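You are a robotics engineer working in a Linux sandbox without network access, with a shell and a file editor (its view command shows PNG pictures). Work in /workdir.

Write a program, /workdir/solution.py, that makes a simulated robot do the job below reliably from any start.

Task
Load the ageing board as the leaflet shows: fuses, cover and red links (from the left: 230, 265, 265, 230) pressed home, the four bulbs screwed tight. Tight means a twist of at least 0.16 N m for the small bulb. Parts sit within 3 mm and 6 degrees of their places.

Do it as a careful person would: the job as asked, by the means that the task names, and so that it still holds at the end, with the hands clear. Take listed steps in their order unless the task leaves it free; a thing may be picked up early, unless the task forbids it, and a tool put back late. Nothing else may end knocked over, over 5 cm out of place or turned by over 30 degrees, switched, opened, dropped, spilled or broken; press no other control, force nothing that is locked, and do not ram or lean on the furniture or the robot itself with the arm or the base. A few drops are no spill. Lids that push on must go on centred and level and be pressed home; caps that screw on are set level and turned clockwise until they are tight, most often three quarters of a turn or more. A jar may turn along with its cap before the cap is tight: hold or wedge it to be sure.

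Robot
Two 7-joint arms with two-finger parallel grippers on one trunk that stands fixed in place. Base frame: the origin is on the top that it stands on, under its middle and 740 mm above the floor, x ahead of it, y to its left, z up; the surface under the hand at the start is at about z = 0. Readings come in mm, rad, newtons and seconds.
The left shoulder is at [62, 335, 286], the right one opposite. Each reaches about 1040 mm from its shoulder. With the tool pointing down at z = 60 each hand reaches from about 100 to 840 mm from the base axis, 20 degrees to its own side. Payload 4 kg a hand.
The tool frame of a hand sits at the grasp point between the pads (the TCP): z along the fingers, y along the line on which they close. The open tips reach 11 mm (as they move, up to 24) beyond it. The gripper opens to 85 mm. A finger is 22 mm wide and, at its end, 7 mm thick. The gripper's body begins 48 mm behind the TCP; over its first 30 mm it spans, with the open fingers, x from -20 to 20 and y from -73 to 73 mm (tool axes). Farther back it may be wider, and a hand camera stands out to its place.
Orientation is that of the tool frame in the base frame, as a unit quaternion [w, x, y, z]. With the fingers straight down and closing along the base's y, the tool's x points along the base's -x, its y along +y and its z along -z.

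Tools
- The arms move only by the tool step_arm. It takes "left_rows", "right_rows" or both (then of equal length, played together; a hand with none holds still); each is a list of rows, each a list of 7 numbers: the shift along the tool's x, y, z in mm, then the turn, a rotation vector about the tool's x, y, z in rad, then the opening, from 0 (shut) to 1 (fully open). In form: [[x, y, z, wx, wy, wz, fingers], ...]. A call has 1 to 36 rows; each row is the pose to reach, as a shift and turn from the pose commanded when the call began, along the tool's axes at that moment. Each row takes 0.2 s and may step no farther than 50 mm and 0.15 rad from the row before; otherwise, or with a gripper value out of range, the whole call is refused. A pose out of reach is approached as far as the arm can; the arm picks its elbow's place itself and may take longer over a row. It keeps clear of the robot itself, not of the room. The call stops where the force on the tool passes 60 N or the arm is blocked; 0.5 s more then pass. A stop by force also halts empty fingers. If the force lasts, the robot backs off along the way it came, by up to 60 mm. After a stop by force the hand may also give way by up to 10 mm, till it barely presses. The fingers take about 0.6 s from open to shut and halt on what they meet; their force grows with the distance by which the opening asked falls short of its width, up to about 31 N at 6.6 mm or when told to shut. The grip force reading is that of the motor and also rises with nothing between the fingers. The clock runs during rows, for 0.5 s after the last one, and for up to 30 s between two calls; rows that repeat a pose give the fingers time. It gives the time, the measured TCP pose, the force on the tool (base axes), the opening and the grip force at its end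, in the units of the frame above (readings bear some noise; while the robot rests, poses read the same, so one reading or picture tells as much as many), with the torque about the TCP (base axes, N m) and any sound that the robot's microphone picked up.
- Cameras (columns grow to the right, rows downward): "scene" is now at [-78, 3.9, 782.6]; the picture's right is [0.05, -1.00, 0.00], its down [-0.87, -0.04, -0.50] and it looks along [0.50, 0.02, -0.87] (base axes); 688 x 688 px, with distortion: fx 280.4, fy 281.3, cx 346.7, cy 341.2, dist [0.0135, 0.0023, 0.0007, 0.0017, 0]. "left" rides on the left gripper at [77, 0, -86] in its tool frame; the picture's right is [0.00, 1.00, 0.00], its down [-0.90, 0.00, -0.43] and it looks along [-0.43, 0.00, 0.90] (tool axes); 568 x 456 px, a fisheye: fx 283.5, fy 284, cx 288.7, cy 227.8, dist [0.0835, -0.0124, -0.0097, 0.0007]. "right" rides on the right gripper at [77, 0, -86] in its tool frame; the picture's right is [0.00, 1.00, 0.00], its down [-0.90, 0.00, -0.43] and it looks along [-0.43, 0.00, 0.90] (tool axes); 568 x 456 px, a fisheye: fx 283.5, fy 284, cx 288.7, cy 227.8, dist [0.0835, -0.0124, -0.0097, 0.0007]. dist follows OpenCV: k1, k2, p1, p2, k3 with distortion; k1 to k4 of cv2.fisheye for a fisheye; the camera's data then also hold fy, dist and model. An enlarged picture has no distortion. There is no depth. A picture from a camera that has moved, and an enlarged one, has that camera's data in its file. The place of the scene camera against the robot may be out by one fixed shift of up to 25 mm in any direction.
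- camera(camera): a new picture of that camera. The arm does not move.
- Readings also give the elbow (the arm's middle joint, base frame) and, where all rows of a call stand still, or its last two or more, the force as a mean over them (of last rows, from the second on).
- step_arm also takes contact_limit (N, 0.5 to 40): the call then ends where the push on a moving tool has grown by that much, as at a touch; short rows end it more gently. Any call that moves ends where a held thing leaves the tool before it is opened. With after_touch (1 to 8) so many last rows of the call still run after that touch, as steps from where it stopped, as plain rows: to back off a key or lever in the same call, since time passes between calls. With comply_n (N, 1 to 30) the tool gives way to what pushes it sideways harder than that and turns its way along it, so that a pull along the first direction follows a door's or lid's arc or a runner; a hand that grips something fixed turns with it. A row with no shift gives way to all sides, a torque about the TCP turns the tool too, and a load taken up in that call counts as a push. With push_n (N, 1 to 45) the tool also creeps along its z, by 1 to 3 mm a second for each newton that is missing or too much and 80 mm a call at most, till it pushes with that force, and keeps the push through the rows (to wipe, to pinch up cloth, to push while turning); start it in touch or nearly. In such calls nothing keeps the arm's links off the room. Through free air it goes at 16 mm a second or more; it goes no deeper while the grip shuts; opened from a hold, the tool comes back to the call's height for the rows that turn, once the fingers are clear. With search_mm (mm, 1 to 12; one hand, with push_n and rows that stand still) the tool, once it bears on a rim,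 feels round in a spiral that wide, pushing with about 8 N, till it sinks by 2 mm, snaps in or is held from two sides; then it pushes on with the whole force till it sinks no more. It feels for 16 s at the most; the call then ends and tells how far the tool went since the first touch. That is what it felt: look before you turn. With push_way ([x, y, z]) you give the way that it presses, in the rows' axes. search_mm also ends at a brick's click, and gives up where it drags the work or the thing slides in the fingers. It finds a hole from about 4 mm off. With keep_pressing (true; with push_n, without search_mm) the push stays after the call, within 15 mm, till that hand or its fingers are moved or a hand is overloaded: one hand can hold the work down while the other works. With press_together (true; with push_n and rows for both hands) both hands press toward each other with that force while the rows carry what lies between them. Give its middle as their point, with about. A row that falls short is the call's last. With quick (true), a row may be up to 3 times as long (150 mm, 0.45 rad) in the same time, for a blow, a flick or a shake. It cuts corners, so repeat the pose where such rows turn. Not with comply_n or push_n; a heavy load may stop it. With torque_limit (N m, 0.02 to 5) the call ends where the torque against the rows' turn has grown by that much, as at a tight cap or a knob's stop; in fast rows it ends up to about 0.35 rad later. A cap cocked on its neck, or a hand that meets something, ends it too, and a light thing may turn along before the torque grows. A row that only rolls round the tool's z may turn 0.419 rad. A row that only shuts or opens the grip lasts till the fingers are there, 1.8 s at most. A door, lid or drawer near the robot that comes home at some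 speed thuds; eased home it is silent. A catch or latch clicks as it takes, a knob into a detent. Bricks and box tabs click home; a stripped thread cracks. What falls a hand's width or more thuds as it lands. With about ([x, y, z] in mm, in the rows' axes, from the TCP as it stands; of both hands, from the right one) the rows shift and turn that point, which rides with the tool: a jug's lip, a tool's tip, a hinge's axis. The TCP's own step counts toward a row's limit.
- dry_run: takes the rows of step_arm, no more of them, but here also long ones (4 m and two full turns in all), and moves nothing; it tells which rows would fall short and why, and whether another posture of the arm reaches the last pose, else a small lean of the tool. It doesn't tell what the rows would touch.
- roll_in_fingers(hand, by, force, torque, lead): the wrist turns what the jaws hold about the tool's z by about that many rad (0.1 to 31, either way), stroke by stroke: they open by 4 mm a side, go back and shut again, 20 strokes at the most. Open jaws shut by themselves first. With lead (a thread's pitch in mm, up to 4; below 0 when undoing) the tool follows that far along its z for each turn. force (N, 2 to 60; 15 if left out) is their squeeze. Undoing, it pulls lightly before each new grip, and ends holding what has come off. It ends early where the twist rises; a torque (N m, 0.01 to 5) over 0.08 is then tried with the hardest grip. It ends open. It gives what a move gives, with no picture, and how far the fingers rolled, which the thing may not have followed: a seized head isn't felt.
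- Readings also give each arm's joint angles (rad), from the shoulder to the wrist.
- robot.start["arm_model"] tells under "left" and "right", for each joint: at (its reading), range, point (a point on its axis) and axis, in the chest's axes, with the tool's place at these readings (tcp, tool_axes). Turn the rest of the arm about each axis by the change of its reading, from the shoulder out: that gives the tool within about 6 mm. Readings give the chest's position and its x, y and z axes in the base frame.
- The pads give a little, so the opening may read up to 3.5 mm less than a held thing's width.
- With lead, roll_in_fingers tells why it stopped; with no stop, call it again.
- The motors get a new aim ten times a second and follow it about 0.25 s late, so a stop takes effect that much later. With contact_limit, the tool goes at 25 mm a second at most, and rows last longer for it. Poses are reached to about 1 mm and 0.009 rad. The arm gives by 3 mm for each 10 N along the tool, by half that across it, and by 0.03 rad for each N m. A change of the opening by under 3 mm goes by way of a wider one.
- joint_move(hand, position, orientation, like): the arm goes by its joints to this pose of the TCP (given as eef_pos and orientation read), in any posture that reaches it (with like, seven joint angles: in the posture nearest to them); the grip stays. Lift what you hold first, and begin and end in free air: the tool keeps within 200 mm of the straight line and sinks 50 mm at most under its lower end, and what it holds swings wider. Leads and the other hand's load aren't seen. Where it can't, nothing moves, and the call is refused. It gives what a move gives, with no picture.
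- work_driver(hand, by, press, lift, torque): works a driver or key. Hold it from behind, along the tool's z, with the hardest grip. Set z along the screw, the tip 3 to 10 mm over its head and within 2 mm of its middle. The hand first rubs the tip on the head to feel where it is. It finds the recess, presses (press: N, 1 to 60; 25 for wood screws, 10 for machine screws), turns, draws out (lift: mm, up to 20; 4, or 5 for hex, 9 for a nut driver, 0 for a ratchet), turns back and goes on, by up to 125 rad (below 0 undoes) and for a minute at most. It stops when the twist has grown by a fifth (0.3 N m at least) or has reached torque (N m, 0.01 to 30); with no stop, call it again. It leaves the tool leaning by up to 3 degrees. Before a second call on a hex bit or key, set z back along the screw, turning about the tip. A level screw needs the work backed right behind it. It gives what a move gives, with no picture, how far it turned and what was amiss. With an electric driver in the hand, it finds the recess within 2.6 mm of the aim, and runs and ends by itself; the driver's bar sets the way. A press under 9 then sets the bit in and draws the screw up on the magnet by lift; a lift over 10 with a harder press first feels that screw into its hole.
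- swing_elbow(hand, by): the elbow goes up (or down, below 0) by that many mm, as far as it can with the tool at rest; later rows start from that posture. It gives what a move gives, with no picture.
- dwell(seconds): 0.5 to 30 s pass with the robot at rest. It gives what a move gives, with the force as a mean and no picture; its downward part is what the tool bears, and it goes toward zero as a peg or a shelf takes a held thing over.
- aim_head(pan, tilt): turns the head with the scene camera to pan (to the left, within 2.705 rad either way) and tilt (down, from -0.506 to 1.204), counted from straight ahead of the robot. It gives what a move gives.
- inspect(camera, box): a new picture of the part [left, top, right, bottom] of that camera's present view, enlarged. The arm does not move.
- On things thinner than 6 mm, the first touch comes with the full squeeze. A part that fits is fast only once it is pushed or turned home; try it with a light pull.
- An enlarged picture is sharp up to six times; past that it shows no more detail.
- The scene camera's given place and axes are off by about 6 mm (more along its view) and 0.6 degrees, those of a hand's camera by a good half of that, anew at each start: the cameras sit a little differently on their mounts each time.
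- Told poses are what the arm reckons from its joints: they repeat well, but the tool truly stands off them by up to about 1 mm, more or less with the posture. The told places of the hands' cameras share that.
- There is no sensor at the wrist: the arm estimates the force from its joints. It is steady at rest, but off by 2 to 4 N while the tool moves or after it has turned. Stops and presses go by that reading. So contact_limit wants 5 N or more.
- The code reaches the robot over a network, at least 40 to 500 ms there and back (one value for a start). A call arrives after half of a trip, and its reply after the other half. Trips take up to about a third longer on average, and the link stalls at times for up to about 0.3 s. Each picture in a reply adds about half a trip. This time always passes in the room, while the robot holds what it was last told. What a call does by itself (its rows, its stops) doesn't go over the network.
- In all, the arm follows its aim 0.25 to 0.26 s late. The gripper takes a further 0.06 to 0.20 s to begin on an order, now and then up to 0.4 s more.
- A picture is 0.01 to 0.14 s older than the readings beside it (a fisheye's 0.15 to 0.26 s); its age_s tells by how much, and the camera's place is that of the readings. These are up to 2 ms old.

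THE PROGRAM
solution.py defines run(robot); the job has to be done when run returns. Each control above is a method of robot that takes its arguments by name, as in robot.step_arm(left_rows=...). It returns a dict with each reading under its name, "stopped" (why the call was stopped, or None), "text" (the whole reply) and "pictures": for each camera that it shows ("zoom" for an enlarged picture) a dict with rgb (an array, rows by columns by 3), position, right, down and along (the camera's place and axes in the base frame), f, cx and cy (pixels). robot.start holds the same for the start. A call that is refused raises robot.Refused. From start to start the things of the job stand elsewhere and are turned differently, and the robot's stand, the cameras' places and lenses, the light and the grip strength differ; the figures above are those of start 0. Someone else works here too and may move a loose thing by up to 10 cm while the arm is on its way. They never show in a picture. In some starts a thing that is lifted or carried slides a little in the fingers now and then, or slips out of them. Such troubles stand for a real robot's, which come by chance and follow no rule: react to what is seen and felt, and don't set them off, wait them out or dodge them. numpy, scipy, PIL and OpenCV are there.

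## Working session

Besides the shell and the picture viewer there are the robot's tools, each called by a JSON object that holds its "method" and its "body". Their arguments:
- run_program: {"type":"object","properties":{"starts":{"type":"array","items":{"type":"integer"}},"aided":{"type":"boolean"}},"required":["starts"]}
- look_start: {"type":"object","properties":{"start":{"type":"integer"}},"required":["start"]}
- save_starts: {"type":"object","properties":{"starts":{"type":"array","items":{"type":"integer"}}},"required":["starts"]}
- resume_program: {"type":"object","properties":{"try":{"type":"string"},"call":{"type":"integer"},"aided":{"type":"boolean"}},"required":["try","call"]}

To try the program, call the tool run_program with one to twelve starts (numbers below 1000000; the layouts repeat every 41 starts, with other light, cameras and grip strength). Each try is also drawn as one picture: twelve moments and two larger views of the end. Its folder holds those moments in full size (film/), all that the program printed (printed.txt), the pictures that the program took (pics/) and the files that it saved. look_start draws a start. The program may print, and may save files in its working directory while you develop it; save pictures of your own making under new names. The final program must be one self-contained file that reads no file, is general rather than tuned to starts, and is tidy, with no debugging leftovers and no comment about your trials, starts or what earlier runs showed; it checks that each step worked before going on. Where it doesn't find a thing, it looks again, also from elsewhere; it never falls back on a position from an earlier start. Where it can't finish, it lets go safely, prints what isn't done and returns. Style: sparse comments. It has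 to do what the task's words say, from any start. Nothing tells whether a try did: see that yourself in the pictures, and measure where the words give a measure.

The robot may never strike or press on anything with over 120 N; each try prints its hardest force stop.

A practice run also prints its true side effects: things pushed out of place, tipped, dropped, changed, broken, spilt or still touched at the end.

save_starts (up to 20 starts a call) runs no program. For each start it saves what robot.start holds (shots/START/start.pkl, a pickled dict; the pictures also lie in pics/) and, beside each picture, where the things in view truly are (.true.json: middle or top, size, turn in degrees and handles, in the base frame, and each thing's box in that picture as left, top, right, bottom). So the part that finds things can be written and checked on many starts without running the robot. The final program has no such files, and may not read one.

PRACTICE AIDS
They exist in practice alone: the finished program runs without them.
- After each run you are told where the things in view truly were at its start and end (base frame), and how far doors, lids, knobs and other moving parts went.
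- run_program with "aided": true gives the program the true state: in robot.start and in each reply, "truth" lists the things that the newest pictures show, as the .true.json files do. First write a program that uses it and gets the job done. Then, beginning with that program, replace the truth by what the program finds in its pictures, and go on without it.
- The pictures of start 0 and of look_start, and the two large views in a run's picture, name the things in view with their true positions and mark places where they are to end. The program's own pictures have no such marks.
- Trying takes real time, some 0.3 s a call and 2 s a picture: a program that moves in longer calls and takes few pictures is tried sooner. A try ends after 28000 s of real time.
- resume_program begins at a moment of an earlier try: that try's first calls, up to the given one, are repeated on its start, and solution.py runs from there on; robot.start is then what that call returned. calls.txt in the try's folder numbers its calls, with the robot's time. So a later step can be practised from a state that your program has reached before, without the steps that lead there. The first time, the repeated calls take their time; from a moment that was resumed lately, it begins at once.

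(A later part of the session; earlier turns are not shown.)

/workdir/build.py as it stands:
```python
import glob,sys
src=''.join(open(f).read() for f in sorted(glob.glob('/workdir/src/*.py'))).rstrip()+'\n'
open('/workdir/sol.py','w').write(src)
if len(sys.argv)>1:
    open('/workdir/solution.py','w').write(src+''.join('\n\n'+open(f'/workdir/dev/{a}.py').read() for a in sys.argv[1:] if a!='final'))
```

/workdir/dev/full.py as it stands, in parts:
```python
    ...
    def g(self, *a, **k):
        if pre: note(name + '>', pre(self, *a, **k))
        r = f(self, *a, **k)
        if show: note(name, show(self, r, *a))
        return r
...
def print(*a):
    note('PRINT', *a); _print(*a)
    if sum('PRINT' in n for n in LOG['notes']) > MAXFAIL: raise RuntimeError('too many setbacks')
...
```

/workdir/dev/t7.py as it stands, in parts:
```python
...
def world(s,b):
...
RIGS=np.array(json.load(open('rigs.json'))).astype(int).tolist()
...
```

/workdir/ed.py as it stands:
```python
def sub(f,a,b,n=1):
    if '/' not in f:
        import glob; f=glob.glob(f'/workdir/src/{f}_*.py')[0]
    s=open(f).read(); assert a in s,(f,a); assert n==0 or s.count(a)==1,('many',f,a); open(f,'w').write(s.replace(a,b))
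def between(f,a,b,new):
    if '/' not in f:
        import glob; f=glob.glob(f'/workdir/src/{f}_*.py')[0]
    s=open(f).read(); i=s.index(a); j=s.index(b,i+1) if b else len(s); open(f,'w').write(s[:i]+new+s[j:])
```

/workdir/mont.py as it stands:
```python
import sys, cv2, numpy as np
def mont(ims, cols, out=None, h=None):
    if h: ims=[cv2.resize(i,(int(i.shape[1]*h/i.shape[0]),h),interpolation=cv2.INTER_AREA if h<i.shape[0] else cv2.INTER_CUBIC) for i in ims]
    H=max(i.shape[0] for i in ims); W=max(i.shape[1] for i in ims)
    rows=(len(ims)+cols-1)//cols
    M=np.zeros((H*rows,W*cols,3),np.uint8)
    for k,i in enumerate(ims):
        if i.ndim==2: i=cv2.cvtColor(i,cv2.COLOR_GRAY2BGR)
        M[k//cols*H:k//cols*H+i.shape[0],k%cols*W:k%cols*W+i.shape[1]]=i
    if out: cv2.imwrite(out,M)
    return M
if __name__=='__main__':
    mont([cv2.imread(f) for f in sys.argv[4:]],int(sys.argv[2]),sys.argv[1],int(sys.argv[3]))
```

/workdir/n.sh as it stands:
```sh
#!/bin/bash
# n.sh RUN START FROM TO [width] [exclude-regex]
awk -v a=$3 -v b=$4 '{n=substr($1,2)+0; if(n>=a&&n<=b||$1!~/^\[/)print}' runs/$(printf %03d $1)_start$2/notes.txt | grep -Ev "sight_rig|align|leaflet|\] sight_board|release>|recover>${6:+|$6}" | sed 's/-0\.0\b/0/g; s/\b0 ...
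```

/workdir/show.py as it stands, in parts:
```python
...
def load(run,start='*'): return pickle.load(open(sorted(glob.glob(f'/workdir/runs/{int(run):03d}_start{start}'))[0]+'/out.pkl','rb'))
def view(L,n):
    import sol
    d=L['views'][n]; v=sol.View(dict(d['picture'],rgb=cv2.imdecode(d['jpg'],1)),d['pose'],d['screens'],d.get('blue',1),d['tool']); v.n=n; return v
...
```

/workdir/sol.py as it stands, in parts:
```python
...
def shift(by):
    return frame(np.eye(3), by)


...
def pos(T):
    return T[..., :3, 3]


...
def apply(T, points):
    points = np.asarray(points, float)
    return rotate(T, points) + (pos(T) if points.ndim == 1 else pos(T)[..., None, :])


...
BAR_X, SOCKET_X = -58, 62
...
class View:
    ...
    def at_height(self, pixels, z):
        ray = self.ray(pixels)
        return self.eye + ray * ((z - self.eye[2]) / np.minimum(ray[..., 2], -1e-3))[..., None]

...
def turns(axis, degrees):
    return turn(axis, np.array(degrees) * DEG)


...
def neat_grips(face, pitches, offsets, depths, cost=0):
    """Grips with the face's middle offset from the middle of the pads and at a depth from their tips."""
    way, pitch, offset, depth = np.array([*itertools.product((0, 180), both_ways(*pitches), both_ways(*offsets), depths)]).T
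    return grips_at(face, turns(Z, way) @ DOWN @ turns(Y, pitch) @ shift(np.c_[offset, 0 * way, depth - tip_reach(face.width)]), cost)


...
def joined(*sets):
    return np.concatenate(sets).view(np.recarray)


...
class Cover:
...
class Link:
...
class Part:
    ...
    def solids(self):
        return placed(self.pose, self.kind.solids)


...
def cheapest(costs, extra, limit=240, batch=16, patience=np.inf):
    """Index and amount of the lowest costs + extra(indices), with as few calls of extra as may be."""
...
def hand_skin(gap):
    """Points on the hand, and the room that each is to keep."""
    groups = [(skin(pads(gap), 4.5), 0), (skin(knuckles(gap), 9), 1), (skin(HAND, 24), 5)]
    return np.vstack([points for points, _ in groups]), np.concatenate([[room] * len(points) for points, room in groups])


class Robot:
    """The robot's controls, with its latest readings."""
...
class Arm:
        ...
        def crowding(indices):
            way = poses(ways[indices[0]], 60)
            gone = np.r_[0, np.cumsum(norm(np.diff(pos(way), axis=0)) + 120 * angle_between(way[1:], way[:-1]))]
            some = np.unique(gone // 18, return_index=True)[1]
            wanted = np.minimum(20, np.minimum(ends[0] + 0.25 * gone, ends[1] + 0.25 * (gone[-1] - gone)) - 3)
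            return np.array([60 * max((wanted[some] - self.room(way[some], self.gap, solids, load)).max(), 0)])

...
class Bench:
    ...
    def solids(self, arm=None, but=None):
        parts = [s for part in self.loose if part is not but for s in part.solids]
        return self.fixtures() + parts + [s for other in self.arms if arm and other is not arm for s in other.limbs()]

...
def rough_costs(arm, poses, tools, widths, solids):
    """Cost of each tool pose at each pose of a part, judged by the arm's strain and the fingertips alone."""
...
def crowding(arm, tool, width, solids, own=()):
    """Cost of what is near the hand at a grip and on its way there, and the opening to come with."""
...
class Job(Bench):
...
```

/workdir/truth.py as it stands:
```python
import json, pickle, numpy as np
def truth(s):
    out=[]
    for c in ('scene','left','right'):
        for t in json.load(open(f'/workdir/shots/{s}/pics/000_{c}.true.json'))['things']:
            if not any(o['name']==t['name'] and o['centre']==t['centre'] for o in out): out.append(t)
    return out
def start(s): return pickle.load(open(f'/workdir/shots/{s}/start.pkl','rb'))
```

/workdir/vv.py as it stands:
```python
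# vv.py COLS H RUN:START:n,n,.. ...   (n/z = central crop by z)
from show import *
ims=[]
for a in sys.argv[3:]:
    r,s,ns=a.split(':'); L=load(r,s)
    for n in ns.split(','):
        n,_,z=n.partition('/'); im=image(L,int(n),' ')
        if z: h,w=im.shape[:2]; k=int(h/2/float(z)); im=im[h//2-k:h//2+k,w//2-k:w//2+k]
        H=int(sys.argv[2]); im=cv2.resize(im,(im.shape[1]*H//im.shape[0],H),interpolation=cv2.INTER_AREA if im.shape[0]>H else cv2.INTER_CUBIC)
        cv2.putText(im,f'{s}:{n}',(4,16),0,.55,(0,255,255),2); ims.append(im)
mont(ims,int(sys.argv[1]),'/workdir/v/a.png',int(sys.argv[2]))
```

{"method": "run_program", "body": {"starts": [12,25,26,17,36,6]}}

```text
start 12: the program ran to its end; ended at 1640 s after 574 calls; force stops 0; side effects: none; picture: runs/014_start12/film.png
truly, at the start (base frame, mm): cartridge fuse middle [309.0, -310.0, 11.0], turned -86.0 degrees; cartridge fuse middle [268.0, -360.0, 11.0], turned 21.0 degrees; cartridge fuse middle [362.0, -295.0, 5.0], turned -28.0 degrees; cartridge fuse middle [431.0, -390.0, 5.0], turned -69.0 degrees; red link plug middle [121.0, -206.0, 19.0], turned -68.0 degrees; red link plug middle [376.0, -358.0, 19.0], turned -91.0 degrees; red link plug middle [274.0, -414.0, 25.0], turned -78.0 degrees; red link plug middle [361.0, -245.0, 7.0], turned 18.0 degrees; small bulb middle [198.0, 240.0, 49.0], turned -90.0 degrees; small bulb middle [87.0, 161.0, 43.0], turned -151.0 degrees; small bulb middle [282.0, 240.0, 49.0], turned 10.0 degrees; small bulb middle [218.0, 116.0, 21.0], turned -89.0 degrees; clear fuse cover middle [338.0, 329.0, 20.0], turned 3.0 degrees; ageing leaflet middle [543.0, -115.0, 133.0], turned -84.0 degrees; yellow lead middle [295.0, -681.0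, 3.0]; yellow plug middle [315.0, -786.0, 7.0], turned -1.0 degrees
truly, at the end (base frame, mm): cartridge fuse middle [245.0, -41.0, 46.0], turned 90.0 degrees; cartridge fuse middle [245.0, -121.0, 46.0], turned -90.0 degrees; cartridge fuse middle [245.0, 39.0, 46.0], turned 90.0 degrees; cartridge fuse middle [245.0, -199.0, 46.0], turned 90.0 degrees; red link plug middle [187.0, 49.0, 52.0], turned -90.0 degrees; red link plug middle [187.0, -49.0, 53.0], turned 90.0 degrees; red link plug middle [187.0, -129.0, 52.0], turned 90.0 degrees; red link plug middle [187.0, -190.0, 52.0], turned -90.0 degrees; small bulb middle [307.0, -120.0, 81.0], turned 59.0 degrees; small bulb middle [307.0, -40.0, 81.0], turned -66.0 degrees; small bulb middle [307.0, -200.0, 81.0], turned 146.0 degrees; small bulb middle [307.0, 40.0, 81.0], turned 34.0 degrees; clear fuse cover middle [245.0, -80.0, 52.0], turned 90.0 degrees
truly, parts that move: brown carton right wall turns from 90 (shut) to 0 (open) degrees: 2 at the start, 2 to 2 on the way, 2 at the end; brown carton right top flap turns from 90 (shut) to 0 (open) degrees: -0 at the start, -0 to -0 on the way, -0 at the end; brown carton back bottom flap turns from 90 (shut) to 0 (open) degrees: 0 at the start, 0 to 0 on the way, 0 at the end
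fuse: it slipped out of the fingers
fuse: it is not where it was
the board is loaded

start 25: the program ran to its end; ended at 506 s after 178 calls; force stops 0; side effects: none; picture: runs/014_start25/film.png
truly, at the start (base frame, mm): cartridge fuse middle [341.0, -246.0, 11.0], turned 139.0 degrees; cartridge fuse middle [291.0, -381.0, 10.0], turned 108.0 degrees; cartridge fuse middle [413.0, -243.0, 5.0], turned -75.0 degrees; cartridge fuse middle [482.0, -409.0, 5.0], turned 2.0 degrees; red link plug middle [324.0, -452.0, 19.0], turned 131.0 degrees; red link plug middle [117.0, -244.0, 19.0], turned 69.0 degrees; red link plug middle [361.0, -281.0, 18.0], turned 13.0 degrees; red link plug middle [430.0, -129.0, 7.0], turned 108.0 degrees; small bulb middle [42.0, 216.0, 43.0], turned -179.0 degrees; small bulb middle [152.0, 169.0, 43.0], turned 20.0 degrees; small bulb middle [247.0, 290.0, 49.0], turned -81.0 degrees; small bulb middle [235.0, 165.0, 21.0], turned -111.0 degrees; clear fuse cover middle [385.0, 397.0, 20.0], turned 6.0 degrees; ageing leaflet middle [571.0, -150.0, 133.0], turned -92.0 degrees
truly, at the end (base frame, mm): cartridge fuse middle [295.0, -71.0, 46.0], turned -90.0 degrees; cartridge fuse middle [291.0, -381.0, 10.0], turned 108.0 degrees; cartridge fuse middle [295.0, -150.0, 46.0], turned -90.0 degrees; cartridge fuse middle [482.0, -409.0, 5.0], turned 2.0 degrees; red link plug middle [324.0, -452.0, 19.0], turned 131.0 degrees; red link plug middle [117.0, -244.0, 19.0], turned 69.0 degrees; red link plug middle [358.0, -291.0, 22.0], turned 33.0 degrees; red link plug middle [430.0, -129.0, 7.0], turned 108.0 degrees; small bulb middle [42.0, 216.0, 43.0], turned -179.0 degrees; small bulb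 middle [152.0, 169.0, 43.0], turned 20.0 degrees; small bulb middle [247.0, 290.0, 49.0], turned -81.0 degrees; small bulb middle [235.0, 165.0, 21.0], turned -111.0 degrees; clear fuse cover middle [385.0, 397.0, 20.0], turned 6.0 degrees; yellow lead middle [345.0, -631.0, 3.0]; ageing leaflet middle [571.0, -150.0, 133.0], turned -92.0 degrees; yellow plug middle [365.0, -736.0, 7.0], turned -2.0 degrees
truly, parts that move: brown carton right wall turns from 90 (shut) to 0 (open) degrees: 2 at the start, 2 to 2 on the way, 2 at the end; brown carton back bottom flap turns from 90 (shut) to 0 (open) degrees: 0 at the start, 0 to 0 on the way, 0 at the end
fuse: the grip is not right
fuse: no hand can get at it
fuse: no hand can get at it
fuse: no hand can get at it
fuse: no hand can get at it
fuse: no hand can get at it
fuse: no hand can get at it
fuse: no hand can get at it
fuse: no hand can get at it
fuse: no hand can get at it

start 26: the program ran to its end; ended at 1614 s after 643 calls; force stops 0; side effects: none; picture: runs/014_start26/film.png
truly, at the start (base frame, mm): cartridge fuse middle [212.0, -306.0, 11.0], turned 85.0 degrees; cartridge fuse middle [262.0, -331.0, 11.0], turned -98.0 degrees; cartridge fuse middle [327.0, -282.0, 5.0], turned -168.0 degrees; cartridge fuse middle [452.0, -361.0, 5.0], turned 41.0 degrees; red link plug middle [109.0, -31.0, 19.0], turned 108.0 degrees; red link plug middle [256.0, -510.0, 19.0], turned 144.0 degrees; red link plug middle [389.0, -292.0, 19.0], turned -71.0 degrees; red link plug middle [347.0, -330.0, 12.0], turned 167.0 degrees; small bulb middle [44.0, 177.0, 43.0], turned -30.0 degrees; small bulb middle [80.0, 66.0, 43.0], turned 47.0 degrees; small bulb middle [239.0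, 240.0, 49.0], turned 107.0 degrees; small bulb middle [208.0, 119.0, 20.0], turned 92.0 degrees; clear fuse cover middle [288.0, 325.0, 20.0], turned 0.0 degrees; ageing leaflet middle [516.0, -29.0, 133.0], turned -99.0 degrees; yellow lead middle [295.0, -681.0, 3.0]; yellow plug middle [315.0, -786.0, 7.0], turned -1.0 degrees
truly, at the end (base frame, mm): cartridge fuse middle [245.0, -121.0, 46.0], turned 90.0 degrees; cartridge fuse middle [245.0, -201.0, 46.0], turned 90.0 degrees; cartridge fuse middle [245.0, -40.0, 46.0], turned -90.0 degrees; cartridge fuse middle [245.0, 41.0, 46.0], turned 90.0 degrees; red link plug middle [187.0, 50.0, 52.0], turned 90.0 degrees; red link plug middle [187.0, -130.0, 52.0], turned -90.0 degrees; red link plug middle [187.0, -49.0, 52.0], turned -90.0 degrees; red link plug middle [512.0, 310.0, 19.0], turned 180.0 degrees; small bulb middle [27.0, 215.0, 21.0], turned 7.0 degrees; small bulb middle [80.0, 66.0, 43.0], turned 47.0 degrees; small bulb middle [325.0, 406.0, 19.0], turned -146.0 degrees; small bulb middle [208.0, 119.0, 20.0], turned 92.0 degrees; clear fuse cover middle [245.0, -80.0, 52.0], turned -90.0 degrees; ageing leaflet middle [516.0, -29.0, 133.0], turned -99.0 degrees; red tape gun middle [373.0, 702.0, 29.0], turned 5.0 degrees
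truly, parts that move: brown carton right bottom flap turns from 90 (shut) to 0 (open) degrees: -0 at the start, -0 to -0 on the way, -0 at the end; brown carton right wall turns from 90 (shut) to 0 (open) degrees: 2 at the start, 2 to 2 on the way, 2 at the end; brown carton back wall turns from 90 (shut) to 0 (open) degrees: 178 at the start, 178 to 178 on the way, 178 at the end
fuse: the fingers met something
link: no hand can get at it
link: the grip is not right
link: the grip is not right
link: it slipped out of the fingers
link: no hand can get at it
stopped: there is no clear way
not done: 1 x link, 4 x bulb

start 17: the program ran to its end; ended at 1348 s after 441 calls; force stops 0; side effects: none; picture: runs/014_start17/film.png
truly, at the start (base frame, mm): cartridge fuse middle [332.0, -208.0, 15.0], turned -68.0 degrees; cartridge fuse middle [267.0, -344.0, 5.0], turned -129.0 degrees; cartridge fuse middle [374.0, -174.0, 19.0], turned -90.0 degrees; cartridge fuse middle [438.0, -135.0, 5.0], turned -26.0 degrees; red link plug middle [89.0, -12.0, 19.0], turned -43.0 degrees; red link plug middle [430.0, -325.0, 19.0], turned 52.0 degrees; red link plug middle [73.0, 59.0, 19.0], turned 175.0 degrees; red link plug middle [192.0, -27.0, 19.0], turned 56.0 degrees; small bulb middle [176.0, 383.0, 43.0], turned -71.0 degrees; small bulb middle [186.0, 234.0, 43.0], turned 117.0 degrees; small bulb middle [332.0, 390.0, 49.0], turned 10.0 degrees; small bulb middle [291.0, 291.0, 26.0], turned -170.0 degrees; clear fuse cover middle [280.0, 479.0, 20.0], turned 2.0 degrees; ageing leaflet middle [550.0, 135.0, 133.0], turned -82.0 degrees
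truly, at the end (base frame, mm): cartridge fuse middle [295.0, 30.0, 46.0], turned 90.0 degrees; cartridge fuse middle [295.0, 111.0, 46.0], turned 90.0 degrees; cartridge fuse middle [295.0, -51.0, 46.0], turned 90.0 degrees; cartridge fuse middle [295.0, 191.0, 46.0], turned -90.0 degrees; red link plug middle [237.0, 199.0, 53.0], turned -90.0 degrees; red link plug middle [237.0, 100.0, 53.0], turned 90.0 degrees; red link plug middle [237.0, 21.0, 52.0], turned 90.0 degrees; red link plug middle [237.0, -41.0, 52.0], turned 90.0 degrees; small bulb middle [357.0, 190.0, 81.0], turned 157.0 degrees; small bulb middle [357.0, -50.0, 81.0], turned -139.0 degrees; small bulb middle [357.0, 30.0, 81.0], turned 58.0 degrees; small bulb middle [357.0, 110.0, 81.0], turned 24.0 degrees; clear fuse cover middle [295.0, 70.0, 52.0], turned 90.0 degrees
bulb: the grip is not right
bulb: the grip is not right
bulb: the grip is not right
the board is loaded

start 36: the program ran to its end; ended at 1291 s after 552 calls; force stops 1, the hardest at 68 N; side effects: none; picture: runs/014_start36/film.png
truly, at the start (base frame, mm): cartridge fuse middle [353.0, 214.0, 11.0], turned 94.0 degrees; cartridge fuse middle [431.0, 86.0, 5.0], turned 27.0 degrees; cartridge fuse middle [439.0, 251.0, 5.0], turned 141.0 degrees; cartridge fuse middle [410.0, 172.0, 8.0], turned 1.0 degrees; red link plug middle [147.0, 263.0, 19.0], turned -113.0 degrees; red link plug middle [534.0, 109.0, 19.0], turned 132.0 degrees; red link plug middle [161.0, 350.0, 19.0], turned -47.0 degrees; red link plug middle [228.0, 94.0, 15.0], turned 54.0 degrees; small bulb middle [120.0, 837.0, 43.0], turned -40.0 degrees; small bulb middle [56.0, 681.0, 43.0], turned -46.0 degrees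; small bulb middle [294.0, 790.0, 49.0], turned -155.0 degrees; small bulb middle [239.0, 672.0, 43.0], turned 94.0 degrees; clear fuse cover middle [364.0, 902.0, 20.0], turned -3.0 degrees; ageing leaflet middle [600.0, 490.0, 133.0], turned -90.0 degrees; yellow lead middle [345.0, -131.0, 3.0]; yellow plug middle [365.0, -236.0, 7.0], turned -2.0 degrees
truly, at the end (base frame, mm): cartridge fuse middle [295.0, 430.0, 46.0], turned 90.0 degrees; cartridge fuse middle [295.0, 350.0, 46.0], turned 90.0 degrees; cartridge fuse middle [295.0, 590.0, 46.0], turned -90.0 degrees; cartridge fuse middle [295.0, 511.0, 46.0], turned 90.0 degrees; red link plug middle [237.0, 600.0, 52.0], turned -90.0 degrees; red link plug middle [237.0, 360.0, 52.0], turned -90.0 degrees; red link plug middle [448.0, 795.0, 7.0], turned -141.0 degrees; red link plug middle [229.0, 99.0, 15.0], turned 51.0 degrees; small bulb middle [120.0, 837.0, 43.0], turned -40.0 degrees; small bulb middle [56.0, 681.0, 43.0], turned -46.0 degrees; small bulb middle [294.0, 790.0, 49.0], turned -155.0 degrees; small bulb middle [239.0, 672.0, 43.0], turned 94.0 degrees; clear fuse cover middle [295.0, 470.0, 52.0], turned -90.0 degrees
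link: no hand can get at it
link: there is no clear way
link: no hand can get at it
link: there is no clear way
link: the grip is not right
link: no hand can get at it
link: no hand can get at it
not done: 2 x link, 4 x bulb

start 6: the program ran to its end; ended at 1278 s after 428 calls; force stops 0; side effects: none; picture: runs/014_start6/film.png
truly, at the start (base frame, mm): cartridge fuse middle [201.0, 267.0, 11.0], turned 73.0 degrees; cartridge fuse middle [204.0, 137.0, 5.0], turned 27.0 degrees; cartridge fuse middle [293.0, 216.0, 11.0], turned -87.0 degrees; cartridge fuse middle [255.0, 130.0, 5.0], turned -92.0 degrees; red link plug middle [114.0, 493.0, 19.0], turned 49.0 degrees; red link plug middle [172.0, 89.0, 19.0], turned -14.0 degrees; red link plug middle [389.0, 316.0, 19.0], turned 93.0 degrees; red link plug middle [473.0, 333.0, 19.0], turned -68.0 degrees; small bulb middle [18.0, 805.0, 43.0], turned 64.0 degrees; small bulb middle [100.0, 693.0, 43.0], turned -9.0 degrees; small bulb middle [282.0, 840.0, 49.0], turned 10.0 degrees; small bulb middle [282.0, 760.0, 49.0], turned 60.0 degrees; clear fuse cover middle [221.0, 965.0, 20.0], turned -1.0 degrees; ageing leaflet middle [493.0, 615.0, 133.0], turned -95.0 degrees; yellow lead middle [295.0, -81.0, 3.0]; yellow plug middle [315.0, -186.0, 7.0], turned -1.0 degrees
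truly, at the end (base frame, mm): cartridge fuse middle [245.0, 481.0, 46.0], turned -90.0 degrees; cartridge fuse middle [245.0, 401.0, 46.0], turned -90.0 degrees; cartridge fuse middle [245.0, 561.0, 46.0], turned -90.0 degrees; cartridge fuse middle [245.0, 640.0, 46.0], turned 90.0 degrees; red link plug middle [187.0, 470.0, 52.0], turned 90.0 degrees; red link plug middle [187.0, 410.0, 52.0], turned 90.0 degrees; red link plug middle [187.0, 649.0, 52.0], turned -90.0 degrees; red link plug middle [187.0, 551.0, 52.0], turned -90.0 degrees; small bulb middle [307.0, 640.0, 81.0], turned 159.0 degrees; small bulb middle [307.0, 400.0, 81.0], turned 59.0 degrees; small bulb middle [307.0, 480.0, 81.0], turned -99.0 degrees; small bulb middle [307.0, 560.0, 81.0], turned 125.0 degrees; clear fuse cover middle [245.0, 520.0, 52.0], turned -90.0 degrees
fuse: the fingers met something
fuse: no hand can get at it
the board is loaded
```

```bash
cd /workdir && awk 'NR%8==2' v/load.txt; tail -qn1 runs/014_*/notes.txt
```

```text
06:40:18 1.70 1.05 0.73 8/157 4590 26
06:48:19 1.83 1.79 1.33 2/158 4641 26
06:56:19 1.18 1.50 1.38 2/154 4702 22
07:04:19 0.58 1.01 1.21 1/138 4779 10
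[574 v129] wall 1594 cpu 344
[441 v95] wall 1218 cpu 184
[178 v57] wall 694 cpu 201
[643 v128] wall 1535 cpu 353
[552 v112] wall 1373 cpu 372
[428 v96] wall 1148 cpu 169
```

```bash
cd /workdir && X="fit s|lower|pick gap|home>|confirm>|record|exam|sight_hold|press|put_down|centre"; ./n.sh 14 25 20 150 110 "$X" | head -30; echo; ./n.sh 14 26 330 650 110 "$X"
```

```text
[25 v13] plan_seating right cost 0 g0 w38 open 54 lean 0,0 to [ 296. -150. 57.]
[25 v13] pick> fuse[412.5 -242.2 5.1 0 0 15.3] 0.84
[28 v14] fit approach [ 0.6 -0.9 0. ] 0.9 [1.]
[49 v17] plan_seating False
[49 v17] plan_staging right cost 5.4 g4 w38 open 54 lean 4,4 to [445. 120. 5.]
[49 v17] pick> fuse[341.7 -245.8 11.2 0 0 -123.5] 0.83
[52 v18] fit approach [-0.6 -0.1 0. ] 3.3 [0.67]
[58 v18] PRINT fuse: the grip is not right
[64 v20] plan_seating False
[64 v20] plan_staging left cost 3.3 g2.3 w10.3 open 26.3 lean 2,2 to [445. 120. 5.]
[64 v20] pick> fuse[343.1 -252.4 11.2 0 0 171] 0.82
[77 v24] fit approach [0.5 0.3 0. ] 1.6 [0.82]
[90 v26] plan_seating left cost 1.3 g0 w38 open 54 lean 0,7 to [296. -70. 57.]
[90 v26] pick> fuse[444.2 118.8 5.1 0 0 -178.9] 0.87
[93 v27] fit approach [-0.3 -0.6 0. ] 0.7 [0.88]
[124 v34] plan_seating False
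[124 v34] plan_staging False
[124 v34] PRINT fuse: no hand can get at it
[129 v36] plan_seating False
[129 v36] plan_staging False
[129 v36] PRINT fuse: no hand can get at it
[136 v39] plan_seating False
[136 v39] plan_staging False
[136 v39] PRINT fuse: no hand can get at it
[143 v42] plan_seating False
[143 v42] plan_staging False
[143 v42] PRINT fuse: no hand can get at it
[150 v45] plan_seating False
[150 v45] plan_staging False
[150 v45] PRINT fuse: no hand can get at it

[335 v78] plan_seating False
[335 v78] plan_staging left cost 8.9 g3 w30 open 46 lean 36,51 to [394. 250. 26.]
[335 v78] pick> link[394.3 -349.3 7.2 -33.7 -82.2 -36] 0.84
[340 v79] fit approach [-0.9 -0.7 0. ] 0.4 [1.]
[353 v81] plan_seating False
[353 v81] plan_staging left cost 10.7 g2.3 w30 open 46 lean 24,24 to [394. 310. 6.]
[353 v81] pick> link[373.7 229.6 6.9 35.7 -85.6 34.2] 0.94
[356 v82] fit approach [ 0.3 -0.4 0. ] 0.8 [1.]
[362 v82] PRINT link: the grip is not right
[368 v84] plan_seating False
[368 v84] plan_staging right cost 8.2 g1.1 w30 open 46 lean 3,9 to [334. 310. 6.]
[368 v84] pick> link[373.9 229.2 8.5 91.9 41.5 -106.6] 1.00
[374 v85] fit approach [0.5 2.2 0. ] 0.9 [0.88]
[391 v87] plan_seating False
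[391 v87] plan_staging right cost 8.5 g1.3 w30 open 46 lean 11,8 to [394. 250. 6.]
[391 v87] pick> link[334 310.3 7.6 69.3 73.3 -69] 0.95
[394 v88] fit approach [ 0.6 -0.2 0. ] 0.8 [0.93]
[411 v90] plan_seating False
[411 v90] plan_staging right cost 8.5 g1.2 w30 open 46 lean 6,9 to [334. 310. 6.]
[411 v90] pick> link[394.4 248.4 7.2 66.7 67.1 -70.1] 0.85
[417 v91] fit approach [-0.2 1.7 0. ] 0.4 [0.95]
[430 v93] plan_seating False
[430 v93] plan_staging right cost 9 g1.9 w30 open 46 lean 13,11 to [394. 250. 6.]
[430 v93] pick> link[333.9 309.4 8.1 66.7 74.5 -72.1] 0.95
[433 v94] fit approach [ 0.6 -0.2 0. ] 1.4 [0.93]
[450 v96] plan_seating False
[450 v96] plan_staging left cost 9 g1.3 w30 open 46 lean 21,23 to [394. 310. 6.]
[450 v96] pick> link[393.9 248.8 6.9 68.1 68.4 -70.4] 0.87
[453 v97] fit approach [-0.2 -0.2 0. ] 0.2 [1.]
[468 v99] plan_seating False
[468 v99] plan_staging left cost 9.2 g1.6 w30 open 46 lean 21,22 to [334. 310. 6.]
[468 v99] pick> link[394.5 310.2 6.8 67.9 -68.8 68.8] 0.98
[471 v100] fit approach [-0.1 -0. 0. ] 0.1 [1.]
[485 v102] plan_seating False
[485 v102] plan_staging left cost 9.4 g1.6 w30 open 46 lean 30,23 to [394. 310. 6.]
[485 v102] pick> link[333.4 310.2 8.7 106.7 -48.8 96.2] 0.99
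[488 v103] fit approach [ 1.4 -1.1 0. ] 2.9 [0.62]
[504 v105] plan_seating False
[504 v105] plan_staging left cost 9.6 g2 w30 open 46 lean 21,22 to [334. 310. 6.]
[504 v105] pick> link[394.5 311.6 6.7 69.7 68.4 -70.8] 0.88
[507 v106] fit approach [0.3 0.4 0. ] 0.2 [1.]
[521 v108] plan_seating False
[521 v108] plan_staging right cost 7.5 g1.9 w30 open 46 lean 42,55 to [514. 310. 26.]
[521 v108] pick> link[334.3 309.2 8.4 39.6 89.9 -32] 0.97
[527 v109] fit approach [1.6 1.2 0. ] 2.8 [0.65]
[543 v111] plan_seating False
[543 v111] plan_staging right cost 8.9 g2.7 w30 open 46 lean 46,44 to [ 94. 190. 26.]
[543 v111] pick> link[490.2 307.1 8.5 5.5 -89.5 -6.2] 0.96
[548 v112] fit approach [-0.5 1.2 0. ] 1.4 [0.93]
[564 v115] plan_seating False
[564 v115] plan_staging right cost 9.5 g1.4 w30 open 46 lean 0,2 to [ 394. -350. 6.]
[564 v115] pick> link[69.2 183.9 7.1 121.1 17.9 -115.7] 0.63
[567 v116] fit approach [-0.3 0.6 0. ] 0.3 [0.9]
[583 v118] plan_seating False
[583 v118] plan_staging left cost 9.1 g2.1 w30 open 46 lean 41,52 to [394. 250. 26.]
[583 v118] pick> link[394.6 -349.1 7.2 -35.1 -87.7 -34.3] 0.88
[588 v119] fit approach [-1.4 -0.1 0. ] 0.3 [1.]
[594 v119] PRINT link: it slipped out of the fingers
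[602 v122] plan_seating False
[602 v122] plan_staging left cost 8.6 g1.9 w13 open 29 lean 37,51 to [394. 250. 26.]
[602 v122] pick> link[374.5 -328.9 15.8 18.7 118.4 124] 0.69
[605 v123] fit approach [-0.2 -0. 0. ] 0.7 [0.88]
[619 v125] plan_seating False
[619 v125] plan_staging False
[619 v125] PRINT link: no hand can get at it
[624 v127] plan_seating False
[624 v127] plan_staging right cost 13.2 g3.7 w13 open 37 lean 31,60 to [514. 310. 26.]
[624 v127] pick> link[391.8 247.6 15.1 85.3 -34.8 -34.3] 0.95
[630 v128] fit approach [0.1 0.7 0. ] 1.4 [1.]
[639 v128] SWING {'hand': 'right' 'by': 66.34795296803878}
[643 v128] PRINT stopped: there is no clear way
[643 v128] PRINT not done: 1 x link 4 x bulb
[643 v128] wall 1535 cpu 353
```

```bash
cd /workdir && X="fit |lower|pick gap|home>|confirm>|record|exam|sight_hold|press|put_down|centre|seating False|screw"; ./n.sh 14 12 400 600 100 "$X" | grep -A40 -m1 bulb; echo; ./n.sh 14 17 300 650 100 "$X" | tail -14; echo; ./n.sh 14 36 250 650 100 "$X|pick>" | head -22; python3 show.py 14:36 c | grep -i -B1 "60 N\|passed\|blocked" | cut -c1-260; ./n.sh 14 25 115 136 200 | grep record; python3 vv.py 4 350 14:25:33/2,34/2,35/1.3,36/1.3
```

```text
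[442 v96] pick> bulb[200 113.8 25.1 4.4 -77.6 5.4] 0.97
[458 v99] plan_seating right cost 3.7 g1.2 w45 open 61 lean 33,60 to [307. 40. 108.]
[458 v99] pick> bulb[398.5 188.6 22.5 70.1 -68.9 69.9] 0.93
[461 v99] SWING {'hand': 'right' 'by': 56.43933886319883}
[482 v103] survey> 
[502 v115] plan_seating right cost 0.8 g0 w45 open 61 lean 0,0 to [307. -40. 108.]
[502 v115] pick> bulb[87 161.3 61 0 0 125] 0.91
[528 v121] plan_seating right cost 0.6 g0 w45 open 61 lean 0,0 to [ 307. -120. 108.]
[528 v121] pick> bulb[197.2 240.2 68.5 0 0 76.2] 0.90
[552 v125] plan_seating right cost 1.1 g0.5 w45 open 61 lean 7,15 to [ 307. -200. 108.]
[552 v125] pick> bulb[275.4 237.5 67.6 2.5 -7.9 35.2] 0.88
[574 v129] PRINT the board is loaded
[574 v129] wall 1594 cpu 344

[341 v78] plan_staging left cost 5.7 g3 w45 open 61 lean 31,54 to [387. 459. 61.]
[341 v78] pick> bulb[289.8 308.3 32.3 -52.8 -56.7 -73.7] 0.94
[351 v79] PRINT bulb: the grip is not right
[357 v81] plan_seating left cost 2.9 g0.5 w45 open 61 lean 45,45 to [358. 189. 108.]
[357 v81] pick> bulb[176 383.3 61 0 0 -17.7] 0.90
[381 v85] plan_staging left cost 7.3 g1.2 w26.4 open 50.4 lean 23,56 to [ 505. -201. 61.]
[381 v85] pick> bulb[290.2 307.6 31.8 -55.6 -58.7 -73.5] 0.91
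[389 v86] PRINT bulb: the grip is not right
[395 v88] plan_staging left cost 6.4 g2.8 w45 open 61 lean 42,63 to [387. 459. 61.]
[395 v88] pick> bulb[291 309.7 32.5 -52.8 -55.7 -74.9] 0.91
[412 v91] plan_seating left cost 0 g0 w45 open 61 lean 0,0 to [358. 109. 108.]
[412 v91] pick> bulb[388.4 463.2 61 0 0 114.5] 0.85
[441 v95] PRINT the board is loaded
[441 v95] wall 1218 cpu 184

[251 v57] plan_staging left cost 13.8 g2.5 w30 open 40 lean 44,54 to [443. 801. 26.]
[268 v60] plan_staging left cost 17.7 g1.2 w30 open 46 lean 23,22 to [443. 741. 6.]
[284 v63] plan_staging right cost 18.7 g4.5 w13 open 37 lean 23,68 to [ 24. 559. 26.]
[294 v64] PRINT link: there is no clear way
[305 v66] plan_staging left cost 18.1 g1.8 w30 open 46 lean 21,22 to [443. 801. 6.]
[321 v69] plan_staging left cost 19 g2.5 w30 open 46 lean 25,24 to [443. 741. 6.]
[338 v72] plan_staging left cost 11.8 g1.5 w30 open 46 lean 33,60 to [503. 861. 26.]
[355 v75] plan_staging left cost 18.8 g1.4 w30 open 46 lean 25,24 to [443. 801. 6.]
[371 v78] plan_staging False
[371 v78] PRINT link: no hand can get at it
[376 v80] plan_staging right cost 23.1 g3.3 w13 open 29 lean 23,69 to [ 24. 559. 26.]
[386 v81] PRINT link: there is no clear way
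[397 v83] plan_staging left cost 17.9 g1.5 w30 open 46 lean 23,22 to [443. 681. 6.]
[413 v86] plan_staging left cost 10.4 g2 w30 open 46 lean 30,58 to [443. 801. 26.]
[430 v89] plan_staging left cost 17.9 g1.4 w30 open 46 lean 22,23 to [443. 741. 6.]
[447 v92] plan_staging left cost 18 g1.7 w30 open 46 lean 22,23 to [443. 681. 6.]
[464 v95] plan_staging left cost 17.9 g1.5 w30 open 46 lean 22,23 to [444. 621. 6.]
[481 v98] plan_staging left cost 17.9 g1.5 w30 open 46 lean 25,25 to [443. 681. 6.]
[498 v101] plan_staging left cost 18 g1.6 w30 open 46 lean 23,23 to [443. 741. 6.]
[515 v104] plan_staging left cost 18 g1.5 w30 open 46 lean 26,24 to [443. 681. 6.]
[523 v105] PRINT link: the grip is not right
[529 v107] plan_staging False
86 l 189.9 1  [294.4, 509.5, 73.4] q [-0.2, 0.5, 0.6, 2.3, -0.6, 0.5, -0.3] ez 662 F [5, 8, -1] g 22.8 
87 l 191.1 3  [294.2, 509.5, 75.0] q [-0.2, 0.5, 0.6, 2.3, -0.5, 0.5, -0.3] ez 663 F [-2, 0, -2] g 19.2 {'stopped': 'stopped in row 3 (left hand): the force on the tool passed its limit at 68 N (the readings are from after the stop); the commanded pose is now 
[122 v33] record fuse[482.3 -409.8 5.1 0 0 -89.3] 0.78S
[124 v34] record fuse[482.2 -410.1 5.1 0 0 90.6] 0.76S
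[129 v36] record fuse[481.7 -409.6 7.8 -6.7 6 -83.7] 0.85S
[134 v38] record fuse[482.8 -409.7 5.2 0 0 91.5] 0.79S
[136 v39] record fuse[482.4 -410 5.1 0 0 90.9] 0.79S
```

View /workdir/v/a.png

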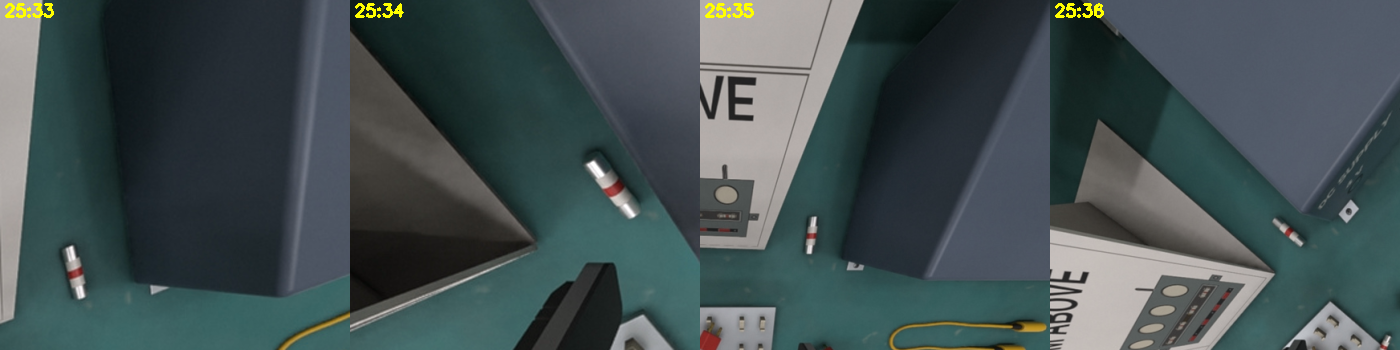

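```bash
cd /workdir
python3 - <<'E'
from ed import *
between('e','    grips = joined(neat_grips(faces[0], (0, 10, 20, 30, 45, 60), (0, 6, 12)','    seats = [[BAR_X','''    grips = joined(neat_grips(faces[0], (0, 10, 20, *range(30, 61, 5)), (0, 6, 12, 16), (9, 5, 1, -3)),
                   neat_grips(faces[1], (0, 15, *range(30, 61, 5)), (0, 4, 7, 10), (7, 5, 3, 0, -4), 0.5))
''')
E
python3 build.py; cat > dev/t12.py <<'E'
from t7 import *
def one(s):
    class Q: start=start(s)
    b=Job(Robot(Q)); world(s,b); b.loose=[p for p in b.loose if p.kind is Bulb]; b.seated=[Part(Cover,b.rig@shift(Cover.seats[0]))]; out=f'{s}{RIGS[s][:2]}'
    G=Link.grips; S=b.solids()
    for rest in Link.rests[1:]:
        out+=' |'; low=np.array([max((apply(rest@t@g.tool,hand_skin(round(g.width)+4)[0])[:,2]-hand_skin(round(g.width)+4)[1]).min() for t in turns(Z,(0,180))) for g in G]); g=G[(low>.6)&np.isfinite(G.cost)]
        for seat in [*Link.seats,*[[x,y,33] for x in(-70,-20) for y in(-312,-248)]]:
            P=b.rig@shift(seat); c=min(cheapest(rough_costs(a,P[None],g.tool,g.width,S)[0]+g.cost,lambda k:crowding(a,P@g.tool[k[0]],g.width[k[0]],S)[0],400,1,5)[1] for a in b.arms)
            out+=f' {c:.0f}' if c<99 else ' -'
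    return out
import multiprocessing as mp
seen={}
for s in range(41): seen.setdefault(tuple(RIGS[s]),[]).append(s)
for r in mp.Pool(2).imap(one,[v[-1] for k,v in sorted(seen.items())]): print(r)
E
python3 dev/t12.py; python3 - <<'E'
import sys; sys.path[:0]=['dev']
from t5 import *
L=load(14,25); rig=shift([295,-30,0]); ims=[]
def px(n,z,u,v):
    V=view(L,n); h=V.size[1]; k=int(h/2/z); return V,np.array([V.size[0]//2-k+u*2*k/350,h//2-k+v*2*k/350])
V,p=px(33,2,133,281); a=V.at_height(p,0); print('foot',a-pos(rig)); V,p=px(33,2,283,297); print([(z,(V.at_height(p,z)-pos(rig)).round()) for z in(80,90,100)])
V,p=px(35,1.3,143,258); print('foot',V.at_height(p,0)-pos(rig)); V,p=px(35,1.3,228,278); print([(z,(V.at_height(p,z)-pos(rig)).round()) for z in(80,90,100)])
V,p=px(35,1.3,180,77); print('back foot',V.at_height(p,0)-pos(rig)); V,p=px(36,1.3,224,272); print('leaf foot',V.at_height(p,0)); V,p=px(36,1.3,49,121); print('leaf back',V.at_height(p,0))
E
grep leaflet runs/014_start25/notes.txt | tail -1
```

```text
34[245, -80] | 3 3 3 3 3 3 3 3 | 1 1 1 1 1 3 1 2
20[245, -30] | 3 3 3 3 3 3 3 3 | 1 1 1 1 2 4 2 4
13[245, 20] | 3 3 3 3 3 3 3 3 | 1 1 1 1 3 2 2 2
24[245, 220] | 3 3 3 3 3 3 3 3 | 6 1 1 1 1 1 1 1
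6[245, 520] | 3 3 3 3 3 3 3 3 | 1 1 1 1 1 1 1 1
27[295, -80] | 3 3 3 3 3 3 3 3 | 1 1 1 1 1 2 1 1
40[295, -30] | 3 3 3 3 3 3 3 3 | 1 1 1 1 2 3 1 2
23[295, 20] | 3 3 3 3 3 3 3 3 | 1 1 1 1 2 1 1 2
28[295, 70] | 3 3 3 3 3 3 3 3 | 1 1 1 1 1 1 1 2
39[295, 170] | 3 3 3 3 3 3 3 3 | 1 1 1 1 1 1 1 1
38[295, 370] | 3 3 3 3 3 3 3 3 | 1 1 2 1 1 1 1 1
36[295, 470] | 3 3 3 3 3 3 3 3 | 1 1 1 1 1 1 1 1
14[295, 570] | 3 3 3 3 3 3 3 3 | 4 1 1 1 1 2 1 1
foot [ 163.61 -422.24   -0.  ]
[(80, array([ 149., -447.,   80.])), (90, array([ 155., -437.,   90.])), (100, array([ 160., -426.,  100.]))]
foot [ 162.86 -426.02   -0.  ]
[(80, array([ 157., -451.,   80.])), (90, array([ 160., -440.,   90.])), (100, array([ 162., -428.,  100.]))]
back foot [ 311.1  -417.63    0.  ]
leaf foot [ 470.77 -355.91    0.  ]
leaf back [ 662.17 -360.98    0.  ]
[15 v5] find_leaflet ([575.1, -148.7, 0.0, 0.0, 0.0, -1.8], array([0.92]))
```

```bash
cd /workdir && for s in 26 12; do echo == $s; ./n.sh 14 $s 0 700 900 | grep record | python3 -c "
import sys,re
for l in sys.stdin:
    b=re.findall(r'bulb\[(\S+ \S+ \S+)[^\]]*\] (\S+)',l)
    if b: print(l.split(']')[0], ' '.join(str([round(float(x)) for x in a.split()])+c for a,c in b))"; done; python3 vv.py 4 350 14:26:8,11 14:12:8,11
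```

```text
== 26
[17 v7 [78, 65, 68]1.00; [189, 117, 24]0.98
[18 v8 [240, 242, 64]0.96; [80, 66, 61]1.00; [189, 117, 25]1.00
[21 v11 [78, 65, 68]1.00
[39 v18 [237, 239, 66]0.95; [43, 177, 61]0.96
[41 v19 [208, 128, 47]0.79
[485 v102 [238, 240, 67]0.79S
[521 v108 [238, 239, 67]0.79S
== 12
[17 v7 [91, 166, 50]0.83; [200, 115, 23]0.83
[18 v8 [85, 160, 69]0.90; [201, 243, 61]1.00; [282, 240, 69]0.98; [200, 114, 23]0.93
[20 v10 [200, 114, 24]0.98
[21 v11 [85, 160, 68]0.95; [283, 241, 66]1.00
[167 v46 [200, 114, 24]0.98
[168 v47 [85, 160, 68]0.95; [198, 240, 67]1.00; [200, 114, 24]0.98
[442 v96 [200, 114, 25]0.97S
[458 v99 [398, 189, 22]0.93S
[485 v105 [239, -162, 83]0.72
[486 v106 [86, 160, 67]0.93; [240, -3, 82]0.63
[487 v107 [86, 160, 67]0.98; [278, 239, 62]0.88; [226, 8, 81]0.75
[502 v115 [87, 161, 61]0.91S
[528 v121 [275, 238, 68]0.88S; [197, 240, 68]0.90S
```

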